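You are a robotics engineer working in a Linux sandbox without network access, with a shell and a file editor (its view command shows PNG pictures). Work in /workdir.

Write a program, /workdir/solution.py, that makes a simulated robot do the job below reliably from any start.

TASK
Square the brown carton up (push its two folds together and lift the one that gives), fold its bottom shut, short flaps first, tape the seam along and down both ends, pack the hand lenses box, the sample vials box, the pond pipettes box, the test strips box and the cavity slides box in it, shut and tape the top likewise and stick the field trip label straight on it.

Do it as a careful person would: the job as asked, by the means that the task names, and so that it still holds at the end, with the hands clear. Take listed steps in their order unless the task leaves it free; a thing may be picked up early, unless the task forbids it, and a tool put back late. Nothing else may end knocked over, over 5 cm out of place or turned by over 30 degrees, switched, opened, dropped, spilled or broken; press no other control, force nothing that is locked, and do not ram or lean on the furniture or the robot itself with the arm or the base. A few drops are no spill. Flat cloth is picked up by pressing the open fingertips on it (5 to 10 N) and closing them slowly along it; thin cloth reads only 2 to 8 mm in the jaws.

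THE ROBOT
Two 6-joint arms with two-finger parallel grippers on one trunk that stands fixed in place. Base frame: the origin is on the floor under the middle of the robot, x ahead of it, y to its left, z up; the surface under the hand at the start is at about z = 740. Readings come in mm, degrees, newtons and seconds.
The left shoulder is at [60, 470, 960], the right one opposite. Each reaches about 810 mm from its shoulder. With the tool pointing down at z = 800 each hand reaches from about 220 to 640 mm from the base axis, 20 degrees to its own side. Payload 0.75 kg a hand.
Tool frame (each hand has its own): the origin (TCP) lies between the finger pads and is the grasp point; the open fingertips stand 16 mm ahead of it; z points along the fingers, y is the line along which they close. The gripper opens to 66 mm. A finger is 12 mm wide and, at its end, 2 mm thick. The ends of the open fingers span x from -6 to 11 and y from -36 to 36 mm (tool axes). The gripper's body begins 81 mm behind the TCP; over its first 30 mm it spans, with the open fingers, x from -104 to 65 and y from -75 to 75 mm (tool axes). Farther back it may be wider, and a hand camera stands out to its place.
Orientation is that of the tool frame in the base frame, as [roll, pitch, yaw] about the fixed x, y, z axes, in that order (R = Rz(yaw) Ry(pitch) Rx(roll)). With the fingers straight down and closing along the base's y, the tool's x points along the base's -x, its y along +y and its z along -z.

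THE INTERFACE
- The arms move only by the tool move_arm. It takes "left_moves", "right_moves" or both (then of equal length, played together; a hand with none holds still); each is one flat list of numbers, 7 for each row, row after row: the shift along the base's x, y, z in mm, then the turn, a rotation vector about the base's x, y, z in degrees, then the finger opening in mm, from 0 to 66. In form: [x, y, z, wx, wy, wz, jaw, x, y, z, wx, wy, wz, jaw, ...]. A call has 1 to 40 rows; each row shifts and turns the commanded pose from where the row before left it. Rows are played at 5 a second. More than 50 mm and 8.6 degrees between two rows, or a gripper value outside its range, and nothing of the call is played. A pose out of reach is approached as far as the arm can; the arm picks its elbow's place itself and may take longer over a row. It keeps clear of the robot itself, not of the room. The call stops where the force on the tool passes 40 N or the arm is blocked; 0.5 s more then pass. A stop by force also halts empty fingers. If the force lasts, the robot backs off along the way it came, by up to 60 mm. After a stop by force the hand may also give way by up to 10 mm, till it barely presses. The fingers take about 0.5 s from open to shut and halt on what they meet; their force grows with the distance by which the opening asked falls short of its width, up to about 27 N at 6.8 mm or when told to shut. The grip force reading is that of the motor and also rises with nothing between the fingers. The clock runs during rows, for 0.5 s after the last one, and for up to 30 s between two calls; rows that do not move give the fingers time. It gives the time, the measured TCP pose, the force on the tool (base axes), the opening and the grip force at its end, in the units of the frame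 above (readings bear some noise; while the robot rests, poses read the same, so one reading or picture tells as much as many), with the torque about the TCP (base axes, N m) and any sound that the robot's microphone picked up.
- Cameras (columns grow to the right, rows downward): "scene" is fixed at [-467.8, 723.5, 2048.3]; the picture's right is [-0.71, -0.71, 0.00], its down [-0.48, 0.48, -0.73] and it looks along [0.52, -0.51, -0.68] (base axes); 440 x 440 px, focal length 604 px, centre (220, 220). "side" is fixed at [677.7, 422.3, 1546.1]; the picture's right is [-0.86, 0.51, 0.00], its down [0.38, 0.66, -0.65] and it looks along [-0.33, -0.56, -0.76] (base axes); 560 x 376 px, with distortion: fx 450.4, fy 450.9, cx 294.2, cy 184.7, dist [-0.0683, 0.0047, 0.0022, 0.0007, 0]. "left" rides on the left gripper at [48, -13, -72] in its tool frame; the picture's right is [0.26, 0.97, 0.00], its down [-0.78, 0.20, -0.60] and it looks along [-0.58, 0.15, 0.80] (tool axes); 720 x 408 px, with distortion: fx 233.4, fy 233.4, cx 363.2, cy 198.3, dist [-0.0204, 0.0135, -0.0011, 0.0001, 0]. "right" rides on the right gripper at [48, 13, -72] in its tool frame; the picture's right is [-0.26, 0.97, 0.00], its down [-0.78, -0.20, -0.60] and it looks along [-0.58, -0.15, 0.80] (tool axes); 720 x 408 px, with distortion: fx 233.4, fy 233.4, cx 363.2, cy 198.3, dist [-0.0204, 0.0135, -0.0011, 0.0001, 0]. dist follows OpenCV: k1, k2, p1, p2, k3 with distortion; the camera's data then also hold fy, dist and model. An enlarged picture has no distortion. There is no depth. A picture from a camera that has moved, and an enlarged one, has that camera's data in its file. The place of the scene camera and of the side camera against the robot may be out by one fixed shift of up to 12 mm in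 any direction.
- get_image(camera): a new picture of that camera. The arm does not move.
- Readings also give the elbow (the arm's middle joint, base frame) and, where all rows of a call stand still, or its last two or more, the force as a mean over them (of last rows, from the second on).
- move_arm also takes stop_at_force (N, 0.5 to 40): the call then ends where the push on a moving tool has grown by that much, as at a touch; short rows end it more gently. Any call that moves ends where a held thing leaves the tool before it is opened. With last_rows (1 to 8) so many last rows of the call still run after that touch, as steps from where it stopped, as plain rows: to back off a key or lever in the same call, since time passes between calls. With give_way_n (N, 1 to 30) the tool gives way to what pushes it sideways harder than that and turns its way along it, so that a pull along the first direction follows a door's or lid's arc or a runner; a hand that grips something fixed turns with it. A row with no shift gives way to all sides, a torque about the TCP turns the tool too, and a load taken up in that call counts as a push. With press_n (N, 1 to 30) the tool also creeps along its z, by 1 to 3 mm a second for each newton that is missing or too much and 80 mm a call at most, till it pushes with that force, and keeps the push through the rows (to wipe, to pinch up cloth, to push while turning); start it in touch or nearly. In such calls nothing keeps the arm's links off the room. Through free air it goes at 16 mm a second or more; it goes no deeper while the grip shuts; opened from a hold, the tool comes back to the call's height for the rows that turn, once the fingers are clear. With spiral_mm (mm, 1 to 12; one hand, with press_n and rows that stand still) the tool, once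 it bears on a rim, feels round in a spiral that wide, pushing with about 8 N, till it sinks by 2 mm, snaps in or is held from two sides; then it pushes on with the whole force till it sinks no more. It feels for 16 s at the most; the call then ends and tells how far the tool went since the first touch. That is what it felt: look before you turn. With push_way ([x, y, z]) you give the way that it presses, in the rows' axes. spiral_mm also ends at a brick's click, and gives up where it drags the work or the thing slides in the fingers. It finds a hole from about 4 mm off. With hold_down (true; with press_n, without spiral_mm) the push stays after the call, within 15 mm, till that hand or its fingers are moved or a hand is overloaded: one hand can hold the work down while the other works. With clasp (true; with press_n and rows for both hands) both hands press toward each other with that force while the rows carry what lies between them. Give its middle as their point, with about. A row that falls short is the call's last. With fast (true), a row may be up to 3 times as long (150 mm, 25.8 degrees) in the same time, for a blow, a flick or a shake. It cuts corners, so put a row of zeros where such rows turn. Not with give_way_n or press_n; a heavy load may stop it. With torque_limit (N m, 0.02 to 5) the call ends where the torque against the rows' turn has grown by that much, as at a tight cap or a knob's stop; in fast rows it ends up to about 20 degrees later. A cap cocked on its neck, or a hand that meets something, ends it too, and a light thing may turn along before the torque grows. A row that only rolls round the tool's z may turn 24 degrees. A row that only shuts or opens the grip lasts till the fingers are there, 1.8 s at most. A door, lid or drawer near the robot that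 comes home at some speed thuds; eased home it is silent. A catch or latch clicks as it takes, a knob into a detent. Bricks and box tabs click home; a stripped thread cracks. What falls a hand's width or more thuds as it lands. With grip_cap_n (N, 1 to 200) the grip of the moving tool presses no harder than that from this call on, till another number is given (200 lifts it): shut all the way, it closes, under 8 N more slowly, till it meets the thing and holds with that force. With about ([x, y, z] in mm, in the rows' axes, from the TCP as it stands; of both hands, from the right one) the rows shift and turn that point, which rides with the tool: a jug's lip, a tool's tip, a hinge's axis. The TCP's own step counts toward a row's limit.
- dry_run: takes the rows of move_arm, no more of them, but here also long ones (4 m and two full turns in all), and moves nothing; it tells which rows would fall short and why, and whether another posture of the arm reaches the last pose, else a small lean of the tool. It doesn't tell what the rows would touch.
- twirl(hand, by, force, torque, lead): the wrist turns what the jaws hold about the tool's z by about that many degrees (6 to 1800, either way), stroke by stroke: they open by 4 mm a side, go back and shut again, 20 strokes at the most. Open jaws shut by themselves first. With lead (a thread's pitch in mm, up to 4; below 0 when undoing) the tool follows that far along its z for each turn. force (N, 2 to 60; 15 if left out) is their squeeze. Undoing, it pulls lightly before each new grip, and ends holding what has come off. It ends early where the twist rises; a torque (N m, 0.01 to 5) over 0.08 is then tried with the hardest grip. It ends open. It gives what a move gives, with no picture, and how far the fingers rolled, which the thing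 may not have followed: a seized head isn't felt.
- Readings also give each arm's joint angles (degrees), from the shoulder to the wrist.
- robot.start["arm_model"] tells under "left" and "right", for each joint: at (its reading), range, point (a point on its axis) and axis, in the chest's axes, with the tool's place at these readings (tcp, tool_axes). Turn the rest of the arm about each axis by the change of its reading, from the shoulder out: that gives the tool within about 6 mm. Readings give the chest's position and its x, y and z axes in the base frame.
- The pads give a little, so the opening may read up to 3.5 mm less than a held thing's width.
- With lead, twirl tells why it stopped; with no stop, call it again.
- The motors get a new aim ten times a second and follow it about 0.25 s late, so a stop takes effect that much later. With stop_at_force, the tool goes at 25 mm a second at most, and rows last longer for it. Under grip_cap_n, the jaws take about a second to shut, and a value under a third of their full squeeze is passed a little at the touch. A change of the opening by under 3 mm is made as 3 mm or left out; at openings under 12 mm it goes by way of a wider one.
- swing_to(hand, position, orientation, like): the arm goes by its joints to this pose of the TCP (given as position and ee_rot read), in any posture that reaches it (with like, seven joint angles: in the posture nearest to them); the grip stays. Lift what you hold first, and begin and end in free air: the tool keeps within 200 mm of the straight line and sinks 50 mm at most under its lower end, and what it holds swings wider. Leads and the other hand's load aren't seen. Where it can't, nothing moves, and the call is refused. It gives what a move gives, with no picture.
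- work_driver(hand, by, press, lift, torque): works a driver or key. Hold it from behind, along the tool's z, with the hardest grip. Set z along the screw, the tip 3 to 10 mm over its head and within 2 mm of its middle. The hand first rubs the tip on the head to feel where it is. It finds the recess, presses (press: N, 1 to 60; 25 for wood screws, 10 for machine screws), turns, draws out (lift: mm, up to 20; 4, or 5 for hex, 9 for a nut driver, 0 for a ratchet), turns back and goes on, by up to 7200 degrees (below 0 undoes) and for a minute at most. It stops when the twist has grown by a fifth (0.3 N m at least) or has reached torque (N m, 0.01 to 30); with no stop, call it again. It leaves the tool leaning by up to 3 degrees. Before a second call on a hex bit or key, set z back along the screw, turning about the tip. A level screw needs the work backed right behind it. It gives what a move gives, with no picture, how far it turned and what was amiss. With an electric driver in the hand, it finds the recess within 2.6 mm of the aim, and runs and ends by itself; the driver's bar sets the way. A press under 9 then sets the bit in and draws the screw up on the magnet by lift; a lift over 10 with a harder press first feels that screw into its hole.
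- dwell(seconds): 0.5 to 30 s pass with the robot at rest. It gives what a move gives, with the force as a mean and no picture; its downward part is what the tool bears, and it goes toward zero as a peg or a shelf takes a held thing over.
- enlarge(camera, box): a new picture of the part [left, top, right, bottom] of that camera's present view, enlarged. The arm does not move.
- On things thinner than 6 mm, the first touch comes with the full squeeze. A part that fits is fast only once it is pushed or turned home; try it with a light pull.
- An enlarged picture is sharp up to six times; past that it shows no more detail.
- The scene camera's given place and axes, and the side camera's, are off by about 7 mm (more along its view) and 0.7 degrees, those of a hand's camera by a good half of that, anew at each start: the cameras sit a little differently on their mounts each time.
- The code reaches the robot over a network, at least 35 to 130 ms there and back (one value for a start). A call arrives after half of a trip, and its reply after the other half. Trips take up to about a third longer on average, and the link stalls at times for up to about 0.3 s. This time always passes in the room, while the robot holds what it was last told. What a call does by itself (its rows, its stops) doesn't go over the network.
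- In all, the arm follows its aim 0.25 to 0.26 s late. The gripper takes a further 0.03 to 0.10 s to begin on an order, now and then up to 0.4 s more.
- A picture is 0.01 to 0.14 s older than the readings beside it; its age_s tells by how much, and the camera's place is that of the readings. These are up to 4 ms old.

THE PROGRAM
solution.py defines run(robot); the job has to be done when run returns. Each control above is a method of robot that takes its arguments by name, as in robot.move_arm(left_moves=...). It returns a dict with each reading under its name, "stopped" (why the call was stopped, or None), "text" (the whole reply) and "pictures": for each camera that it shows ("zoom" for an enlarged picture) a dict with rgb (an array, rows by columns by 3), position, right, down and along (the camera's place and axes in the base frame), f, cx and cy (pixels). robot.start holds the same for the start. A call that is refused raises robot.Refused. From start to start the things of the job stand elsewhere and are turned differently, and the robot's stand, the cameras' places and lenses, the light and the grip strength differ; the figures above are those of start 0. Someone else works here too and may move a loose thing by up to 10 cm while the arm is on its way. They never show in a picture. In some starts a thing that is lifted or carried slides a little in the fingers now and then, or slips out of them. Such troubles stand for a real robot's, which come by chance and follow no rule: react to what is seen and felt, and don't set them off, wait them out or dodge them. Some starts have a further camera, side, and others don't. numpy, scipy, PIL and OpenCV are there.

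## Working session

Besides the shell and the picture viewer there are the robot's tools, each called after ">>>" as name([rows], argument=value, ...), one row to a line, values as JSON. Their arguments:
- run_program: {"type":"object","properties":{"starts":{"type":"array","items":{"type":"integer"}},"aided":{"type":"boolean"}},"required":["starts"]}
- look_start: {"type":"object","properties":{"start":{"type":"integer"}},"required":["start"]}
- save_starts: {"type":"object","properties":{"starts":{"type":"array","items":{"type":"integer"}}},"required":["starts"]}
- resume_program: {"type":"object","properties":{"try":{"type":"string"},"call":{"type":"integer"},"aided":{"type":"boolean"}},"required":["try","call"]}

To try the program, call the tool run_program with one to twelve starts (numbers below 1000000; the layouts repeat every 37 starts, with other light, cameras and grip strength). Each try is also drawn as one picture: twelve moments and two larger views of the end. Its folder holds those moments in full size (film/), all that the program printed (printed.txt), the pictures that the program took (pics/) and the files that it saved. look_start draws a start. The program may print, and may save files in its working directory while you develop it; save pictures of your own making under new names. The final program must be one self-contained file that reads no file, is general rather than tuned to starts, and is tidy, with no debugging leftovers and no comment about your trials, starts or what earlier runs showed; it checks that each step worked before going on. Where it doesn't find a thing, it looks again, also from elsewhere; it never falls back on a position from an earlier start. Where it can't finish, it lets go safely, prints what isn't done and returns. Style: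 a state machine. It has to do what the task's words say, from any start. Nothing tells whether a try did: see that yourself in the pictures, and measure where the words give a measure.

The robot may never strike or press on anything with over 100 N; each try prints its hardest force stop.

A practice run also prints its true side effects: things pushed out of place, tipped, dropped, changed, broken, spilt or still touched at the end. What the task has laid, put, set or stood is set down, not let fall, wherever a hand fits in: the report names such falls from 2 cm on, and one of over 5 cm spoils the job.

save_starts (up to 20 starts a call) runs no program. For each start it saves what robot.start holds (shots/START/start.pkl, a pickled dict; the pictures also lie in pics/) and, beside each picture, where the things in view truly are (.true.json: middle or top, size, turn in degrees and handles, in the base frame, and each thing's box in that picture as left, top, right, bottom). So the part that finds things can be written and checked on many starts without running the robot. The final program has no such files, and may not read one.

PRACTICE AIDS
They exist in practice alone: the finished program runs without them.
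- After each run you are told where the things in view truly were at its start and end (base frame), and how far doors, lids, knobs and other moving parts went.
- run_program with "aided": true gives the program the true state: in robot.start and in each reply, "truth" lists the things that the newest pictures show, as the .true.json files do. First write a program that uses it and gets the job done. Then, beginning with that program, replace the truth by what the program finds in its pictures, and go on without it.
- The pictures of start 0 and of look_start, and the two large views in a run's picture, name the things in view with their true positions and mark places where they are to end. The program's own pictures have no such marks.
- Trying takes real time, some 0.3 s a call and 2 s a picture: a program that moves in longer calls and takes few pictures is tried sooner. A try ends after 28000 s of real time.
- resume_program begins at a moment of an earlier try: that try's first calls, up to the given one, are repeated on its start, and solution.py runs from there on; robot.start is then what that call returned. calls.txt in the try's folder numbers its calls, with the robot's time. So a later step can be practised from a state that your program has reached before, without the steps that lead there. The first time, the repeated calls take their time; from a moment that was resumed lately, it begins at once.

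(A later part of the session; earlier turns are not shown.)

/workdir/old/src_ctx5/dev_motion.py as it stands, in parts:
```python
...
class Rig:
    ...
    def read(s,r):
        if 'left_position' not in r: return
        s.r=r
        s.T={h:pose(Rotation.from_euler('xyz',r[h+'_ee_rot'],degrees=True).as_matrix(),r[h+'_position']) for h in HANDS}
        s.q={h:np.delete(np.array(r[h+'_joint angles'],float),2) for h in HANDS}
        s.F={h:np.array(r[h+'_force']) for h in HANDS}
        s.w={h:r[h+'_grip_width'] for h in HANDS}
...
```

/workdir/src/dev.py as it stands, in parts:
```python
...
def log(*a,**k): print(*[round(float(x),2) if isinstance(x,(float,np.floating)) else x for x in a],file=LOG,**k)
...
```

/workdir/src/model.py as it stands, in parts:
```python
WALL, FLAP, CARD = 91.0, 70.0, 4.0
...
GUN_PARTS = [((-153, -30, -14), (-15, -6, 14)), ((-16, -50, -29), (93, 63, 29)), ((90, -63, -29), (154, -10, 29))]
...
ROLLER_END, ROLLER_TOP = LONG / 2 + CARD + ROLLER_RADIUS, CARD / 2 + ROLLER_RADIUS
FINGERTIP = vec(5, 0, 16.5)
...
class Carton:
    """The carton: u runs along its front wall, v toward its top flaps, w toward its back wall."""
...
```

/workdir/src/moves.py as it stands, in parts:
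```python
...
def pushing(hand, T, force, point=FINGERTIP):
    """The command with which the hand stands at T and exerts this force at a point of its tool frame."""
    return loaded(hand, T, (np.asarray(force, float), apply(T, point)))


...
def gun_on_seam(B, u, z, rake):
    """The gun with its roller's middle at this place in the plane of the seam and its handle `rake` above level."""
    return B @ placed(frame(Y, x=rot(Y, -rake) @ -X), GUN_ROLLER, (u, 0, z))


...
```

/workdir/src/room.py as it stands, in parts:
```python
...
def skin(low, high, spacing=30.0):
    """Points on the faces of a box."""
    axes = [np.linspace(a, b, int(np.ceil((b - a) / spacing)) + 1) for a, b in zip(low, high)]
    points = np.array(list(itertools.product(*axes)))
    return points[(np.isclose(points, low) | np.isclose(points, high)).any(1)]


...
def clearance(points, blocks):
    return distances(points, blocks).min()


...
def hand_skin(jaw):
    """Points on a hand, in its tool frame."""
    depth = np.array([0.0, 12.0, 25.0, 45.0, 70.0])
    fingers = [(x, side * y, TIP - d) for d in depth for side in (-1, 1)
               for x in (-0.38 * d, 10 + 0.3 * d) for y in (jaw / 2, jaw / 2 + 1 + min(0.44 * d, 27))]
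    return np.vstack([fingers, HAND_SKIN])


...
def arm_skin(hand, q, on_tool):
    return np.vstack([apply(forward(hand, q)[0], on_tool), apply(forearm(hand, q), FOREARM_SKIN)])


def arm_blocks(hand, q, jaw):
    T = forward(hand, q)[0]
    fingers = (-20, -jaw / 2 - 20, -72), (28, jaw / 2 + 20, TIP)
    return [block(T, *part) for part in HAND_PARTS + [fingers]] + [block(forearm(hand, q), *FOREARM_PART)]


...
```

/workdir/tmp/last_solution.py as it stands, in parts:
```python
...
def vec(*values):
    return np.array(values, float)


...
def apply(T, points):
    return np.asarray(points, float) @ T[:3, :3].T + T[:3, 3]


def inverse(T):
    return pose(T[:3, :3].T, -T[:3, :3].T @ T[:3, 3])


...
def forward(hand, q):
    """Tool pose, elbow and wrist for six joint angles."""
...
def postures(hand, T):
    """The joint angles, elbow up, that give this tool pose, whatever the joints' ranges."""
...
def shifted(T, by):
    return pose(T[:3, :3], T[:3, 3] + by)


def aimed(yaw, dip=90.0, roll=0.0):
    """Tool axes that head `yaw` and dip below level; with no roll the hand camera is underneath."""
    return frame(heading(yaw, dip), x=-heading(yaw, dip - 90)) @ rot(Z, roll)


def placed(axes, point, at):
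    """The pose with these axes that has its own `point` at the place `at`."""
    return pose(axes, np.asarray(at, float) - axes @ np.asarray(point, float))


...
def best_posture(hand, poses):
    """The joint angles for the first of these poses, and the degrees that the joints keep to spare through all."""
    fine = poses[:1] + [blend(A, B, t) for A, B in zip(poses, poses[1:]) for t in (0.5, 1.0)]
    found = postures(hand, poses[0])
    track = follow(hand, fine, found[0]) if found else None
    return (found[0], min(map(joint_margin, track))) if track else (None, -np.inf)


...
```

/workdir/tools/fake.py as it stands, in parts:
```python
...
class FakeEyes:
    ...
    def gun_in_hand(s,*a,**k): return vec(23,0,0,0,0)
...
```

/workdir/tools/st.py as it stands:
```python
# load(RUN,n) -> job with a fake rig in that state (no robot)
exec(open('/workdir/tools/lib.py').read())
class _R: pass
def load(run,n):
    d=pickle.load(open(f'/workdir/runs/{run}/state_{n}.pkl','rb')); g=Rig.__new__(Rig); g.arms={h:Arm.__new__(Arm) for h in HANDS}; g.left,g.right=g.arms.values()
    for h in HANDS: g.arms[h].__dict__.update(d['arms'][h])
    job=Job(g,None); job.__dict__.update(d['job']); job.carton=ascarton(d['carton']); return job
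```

```bash
cd /workdir; cat > tmp/c5.py <<'EOF'
import re,glob
for f in sorted(glob.glob('/workdir/runs/09[5-9]*/log.txt')+glob.glob('/workdir/runs/10*/log.txt')):
    st=''
    for l in open(f,errors='ignore'):
        if l.startswith('=='): st=l.split()[1]
        if l.startswith('   C ') and '| err' in l and st in('check_flaps','take_stock','check_tape','fold_near_flap'):
            b=re.findall(r'\[([^\]]*)\]',l); m=[int(x) for x in b[1].split()]; t=[int(x) for x in b[3].split()]
            if max(abs(m[i]-t[i]) for i in range(4 if st=='fold_near_flap' else 2))>9: print(f.split('/')[3],st,l.split()[1],l.split()[2],m,t)
EOF
python3 tmp/c5.py; grep -ac "^   C " runs/101*/log.txt; for r in 101_start3 101_start16 101_start5 101_start24; do echo $r; grep -a "TROUBLE" runs/$r/log.txt | cut -c1-200; done
```

```text
097_start11 fold_near_flap #770 LRscsi [84, -43, 78, 84] [84, -48, 89, 90]
098_start16 check_flaps #370 LRscsi [100, 92, 95, 91] [90, 89, 90, 90]
098_start16 take_stock #467 scsi [54, 75, 51, 38] [51, 52, 87, 87]
098_start16 take_stock #635 scsiRscsi [88, 79, 90, 83] [51, 52, 87, 88]
098_start3 take_stock #271 scsi [100, 57, 84, 93] [52, 52, 84, 89]
098_start3 fold_near_flap #329 Lscsi [73, 47, 76, 84] [75, 51, 89, 89]
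098_start3 take_stock #359 scsi [63, 50, 85, 92] [52, 52, 85, 88]
098_start3 fold_near_flap #417 Lscsi [74, 48, 70, 79] [76, 51, 89, 89]
101_start16 check_flaps #520 LRscsi [79, 91, 84, 86] [90, 89, 90, 90]
101_start16 fold_near_flap #607 Lscsi [71, 44, 61, 88] [74, 52, 89, 89]
101_start3 fold_near_flap #341 Lscsi [65, 46, 88, 42] [72, 52, 89, 89]
101_start3 fold_near_flap #379 Lscsi [75, 50, 73, 87] [76, 52, 89, 89]
101_start3 check_flaps #581 LRscsi [66, 88, 118, 93] [86, 86, 90, 90]
101_start3 take_stock #592 scsiRscsi [40, 55, 76, 90] [53, 53, 89, 89]
101_start3 fold_near_flap #666 Lscsi [73, 49, 70, 81] [75, 52, 89, 89]
101_start3 fold_near_flap #1178 LRscsi [91, -45, 51, 76] [90, -50, 90, 90]
101_start3 take_stock #1274 scsi [53, 52, 89, 77] [51, 40, 89, 88]
101_start5 check_flaps #236 LRscsi [71, 93, 92, 90] [89, 88, 90, 90]
101_start5 check_flaps #291 LRscsi [96, 80, 90, 90] [84, 84, 90, 90]
101_start5 take_stock #383 scsi [73, 85, 85, 90] [90, 90, 85, 90]
101_start5 take_stock #389 LRscsi [69, 92, 84, 81] [90, 90, 90, 90]
101_start5 take_stock #414 scsi [49, 69, 82, 83] [90, 90, 90, 90]
101_start5 take_stock #462 scsi [89, 103, 83, 83] [90, 90, 90, 90]
101_start5 take_stock #486 scsi [50, 103, 84, 86] [90, 90, 90, 90]
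101_start5 take_stock #510 scsi [91, 111, 83, 82] [90, 90, 90, 90]
101_start5 take_stock #534 scsi [51, 91, 85, 81] [90, 90, 90, 90]
runs/101_start16/log.txt:39
runs/101_start24/log.txt:50
runs/101_start3/log.txt:82
runs/101_start5/log.txt:37
101_start3
!! TROUBLE drag_carton 118 a move fell short: stopped in row 6 (right hand): the force on the tool passed its limit at 53 N (the readings are from after the stop); the commanded pose is now the measur
!! TROUBLE tape_seam 299 the right arm cannot reach [ 356. -407. 1176.]
!! TROUBLE fold_near_flap 341 the near flap does not lie over the short ones
!! TROUBLE tape_seam 427 the right arm cannot reach [ 331. -412. 1176.]
!! TROUBLE tape_seam 517 the right arm cannot reach [ 318. -426. 1173.]
!! TROUBLE check_flaps 581 the flaps do not lie flat
!! TROUBLE check_tape 766 the tape does not hold the left wall
!! TROUBLE check_tape 1269 the tape does not hold the left wall, the right wall, the seam
!! TROUBLE bring_back 1282 the left arm cannot reach [483.  -0. 836.]
101_start16
!! TROUBLE clear_site 82 the pond pipettes box is not in the jaws
!! TROUBLE take_stock 84 a move fell short: row 1 (row 1: the arm can't take that pose from this posture; short by 0.0 mm and 3.0 degrees)
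!! TROUBLE open_carton 167 the fold did not give
!! TROUBLE open_carton 215 the fold did not give
!! TROUBLE open_carton 275 the fold did not give
!! TROUBLE tape_seam 459 the right arm cannot reach [ 354.  -29. 1110.]
!! TROUBLE tape_seam 559 a move fell short: row 3 (row 3: the arm is stretched; short by 9.0 mm and 2.0 degrees)
!! TROUBLE take_stock 561 a move fell short: stopped in row 4 (right hand): the force on the tool passed its limit at 40 N (the readings are from after the stop); the commanded pose is now the measure
!! TROUBLE fold_far_flap 614 the left arm cannot reach [ 364. -168.  990.]
101_start5
!! TROUBLE check_flaps 236 the flaps do not lie flat
!! TROUBLE check_tape 378 the tape does not hold the left wall
!! TROUBLE fold_near_flap 408 the long flap is not in the jaws
!! TROUBLE hold_flaps 435 the left arm cannot reach [ 301. -173.  990.]
!! TROUBLE hold_flaps 459 the left arm cannot reach [ 301. -173.  990.]
!! TROUBLE hold_flaps 483 the left arm cannot reach [ 301. -174.  990.]
!! TROUBLE hold_flaps 507 the left arm cannot reach [ 302. -174.  990.]
!! TROUBLE hold_flaps 531 the left arm cannot reach [ 301. -173.  990.]
!! TROUBLE hold_flaps 555 the left arm cannot reach [ 301. -174.  990.]
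101_start24
!! TROUBLE brace_carton 156 the short flap is not in the jaws
!! TROUBLE take_stock 193 the carton is not to be seen
!! TROUBLE take_stock 227 the carton is not to be seen
!! TROUBLE take_stock 261 the carton is not to be seen
!! TROUBLE take_stock 295 the carton is not to be seen
!! TROUBLE take_stock 329 the carton is not to be seen
!! TROUBLE take_stock 363 the carton is not to be seen
```

```bash
cd /workdir; cat tmp/fk.txt; cat > tmp/r2.py <<'EOF'
exec(open('/workdir/tools/st.py').read())
end, top = ROLLER_END, ROLLER_TOP
def hd(B,u,w,yaw,dip,z=0,f=0):
    T = B @ placed(aimed(yaw, dip, 90), FINGERTIP, (u, w, CARD / 2 + 25 - dip + z)); return pushing("left", T, -f*Z, vec(5, 0, -25))
PATH=[(0,70,55),(-90,60,55),(-end-25,25,64),(-end-22,-20,78),(-end,-46,83),(-end,-6,78),(-91,top+8,75),(-90,top,75)]
FINE=np.vstack([skin(*p,spacing=10) for p in GUN_PARTS])
for u,w,yaw in ((-2,12,70),(-2,22,70),(-2,22,60),(-2,22,50),(10,22,60),(10,22,50),(20,22,50),(20,22,40),(30,22,40)):
    out=[]
    for stance,x,y,cy in (('bottom up',322,-162,-90),('bottom up',301,-174,-84),('bottom up',364,-182,-84),('upright',352,-158,-90),('upright',366,-175,-84),('upright',335,-150,-96)):
        B=Carton(stance,x,y,cy).rim; q,sp=best_posture('left',[hd(B,u,w,yaw,22.5,60),hd(B,u,w,yaw,22.5,0,19)]); s='%4.0f'%max(sp,-99)
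        if q is not None:
            T=hd(B,u,w,yaw,22.5); q=postures('left',T)[0]; bl=arm_blocks('left',q,0); cs=[]
            for k,st in enumerate(PATH):
                G=gun_on_seam(shifted(B,B[:3,1]*25*(k<2)),*st); qr=postures('right',G@inverse(gun_in_hand(23,0,0,3,4)))[0]
                cs.append(min(clearance(apply(G,FINE),bl),clearance(arm_skin('right',qr,hand_skin(22)),bl)))
            s+=' c%3.0f/%d x%3.0f'%(min(cs),np.argmin(cs),forward('left',q)[2][0])
        out.append(s.ljust(16))
    print(u,w,yaw,'|'.join(out))
EOF
python3 tmp/r2.py
```

```text
-2 12 70   10 c -4/7 x145| -99            | -99            |   3 c -4/7 x175| -99            |  10 c -4/7 x165
-2 22 70   10 c-10/6 x155| -99            | -99            |   2 c-10/6 x185| -99            |   9 c-10/6 x175
-2 22 60   17 c-13/7 x168|  12 c-13/7 x138|   5 c-13/7 x201|   9 c-13/7 x198|   0 c-13/7 x203|  14 c-13/7 x192
-2 22 50   22 c-11/6 x188|  18 c-11/6 x154|  13 c-11/6 x217|  14 c-11/6 x218|   7 c-11/6 x219|  17 c-11/6 x215
10 22 60   15 c-13/7 x168|   8 c-13/7 x139| -99            |   7 c-13/7 x198|  -5 c-13/7 x204|  12 c-13/7 x191
10 22 50   20 c-13/6 x188|  16 c-13/6 x155|  10 c-13/6 x218|  11 c-13/6 x218|   4 c-13/6 x220|  15 c-13/6 x213
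20 22 50   18 c-10/7 x188|  13 c-10/7 x157|   6 c-10/7 x220|   9 c-10/7 x218|   1 c-10/7 x222|  14 c-10/7 x212
20 22 40   15 c-13/7 x212|  18 c-13/7 x178|  13 c-13/7 x241|  13 c-13/7 x242|   7 c-13/7 x243|   8 c-13/7 x239
30 22 40   15 c -7/0 x212|  16 c -7/0 x179|  10 c -7/0 x242|  11 c -7/0 x242|   4 c -7/0 x244|   8 c -7/0 x238
```

```bash
cd /workdir; sleep 100; cat tmp/fk.txt; cat tools/edges.json; python3 tools/fake.py 16 | grep "^16" | sed 's/array//g; s/  */ /g' | cut -c1-110
```

```text
16 turned pond pipettes [648.  90.] -79
37
16 {'left': ([ 99, 999]), 'right': ([ 99, 999])} t0
16 survey {'left': ([ 14., 172.]), 'right': ([ 20., 128.])} t40
16 turned pond pipettes [648. 90.] -79
16 clear_site {'left': ([ 4., 22.]), 'right': ([ 99, 999])} t112
16 drag_carton {'left': ([ 99, 999]), 'right': ([27., 65.])} t123
16 open_carton {'left': ([17., 42.]), 'right': ([29., 55.])} t153
16 stand_bottom_up {'left': ([24., 25.]), 'right': ([30., 33.])} t171
16 brace_carton {'left': ([ 99, 999]), 'right': ([27., 86.])} t189
16 fold_short_flaps {'left': ([24., 37.]), 'right': ([ 39., 155.])} t210
16 fold_near_flap {'left': ([30., 58.]), 'right': ([ 35., 162.])} t229
16 fold_far_flap {'left': ([14., 60.]), 'right': ([33., 87.])} t266
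16 check_flaps {'left': ([ 99, 999]), 'right': ([ 99, 999])} t266
16 fetch_gun {'left': ([ 99, 999]), 'right': ([26., 92.])} t287
16 tape_left_wall {'left': ([14., 62.]), 'right': ([ 28., 287.])} t315
16 put_gun_back {'left': ([ 99, 999]), 'right': ([26., 94.])} t380
16 check_tape {'left': ([ 33., 134.]), 'right': ([ 48., 142.])} t394
16 turn_upright {'left': ([19., 19.]), 'right': ([ 5., 17.])} t428
16 splay_flaps {'left': ([19., 44.]), 'right': ([13., 82.])} t460
16 pack_boxes {'left': ([27., 21.]), 'right': ([ 9., 23.])} t513
16 pack_boxes {'left': ([28., 22.]), 'right': ([ 9., 25.])} t562
16 pack_boxes {'left': ([21., 19.]), 'right': ([ 9., 21.])} t618
16 pack_boxes {'left': ([28., 18.]), 'right': ([ 8., 20.])} t668
16 pack_boxes {'left': ([12., 17.]), 'right': ([ 8., 18.])} t722
16 pack_boxes {'left': ([ 99, 999]), 'right': ([ 46., 200.])} t725
16 fold_short_flaps {'left': ([24., 87.]), 'right': ([ 37., 138.])} t747
16 fold_near_flap {'left': ([13., 48.]), 'right': ([ 34., 122.])} t762
16 fold_far_flap {'left': ([ 7., 38.]), 'right': ([27., 37.])} t793
16 check_flaps {'left': ([ 99, 999]), 'right': ([ 99, 999])} t793
16 fetch_gun {'left': ([ 99, 999]), 'right': ([26., 92.])} t813
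16 tape_left_wall {'left': ([ 99, 999]), 'right': ([ 38., 227.])} t841
16 put_gun_back {'left': ([ 99, 999]), 'right': ([26., 94.])} t906
16 check_tape {'left': ([ 29., 112.]), 'right': ([ 48., 136.])} t920
16 fetch_label {'left': ([ 32., 153.]), 'right': ([12., 74.])} t942
16 lay_label {'left': ([ 19., 144.]), 'right': ([ 32., 134.])} t959
16 press_label {'left': ([16., 96.]), 'right': ([ 6., 108.])} t997cat: tools/edges.json: No such file or directory
```

```bash
cd /workdir; wc -l src/*.py; cat tools/final.sh; cat tools/mk.sh; ls
```

```text
   134 src/dev.py
   173 src/eyes.py
     7 src/head.py
   839 src/job.py
   188 src/kin.py
     5 src/main.py
   102 src/model.py
   206 src/moves.py
   180 src/rig.py
   119 src/room.py
   178 src/shapes.py
   196 src/sight.py
   132 src/view.py
   128 src/worker.py
  2587 total
#!/bin/bash
# clean build
cd /workdir/src; cat head.py kin.py rig.py view.py room.py model.py moves.py sight.py shapes.py eyes.py worker.py job.py main.py | grep -v '# dev$' > ../solution.py; cd ..
python3 -c "import ast;ast.parse(open('solution.py').read())"; python3 -m pyflakes solution.py; wc -l solution.py
#!/bin/bash
# build dev solution.py: mk.sh 'python args for start()'  or  mk.sh exp/X.py
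cd /workdir/src; cat head.py kin.py rig.py view.py room.py model.py moves.py sight.py shapes.py eyes.py worker.py job.py dev.py > ../solution.py; cd ..
if [ -f "$1" ]; then cat "$1" >> solution.py; else printf 'def run(robot):\n    play(*start(robot,%s))\n' "$1" >> solution.py; fi
python3 -c "import ast;ast.parse(open('solution.py').read())"; python3 -m pyflakes solution.py 2>/dev/null | grep undefined
exp
old
pics
runs
shots
solution.py
src
start0
tmp
tools
```

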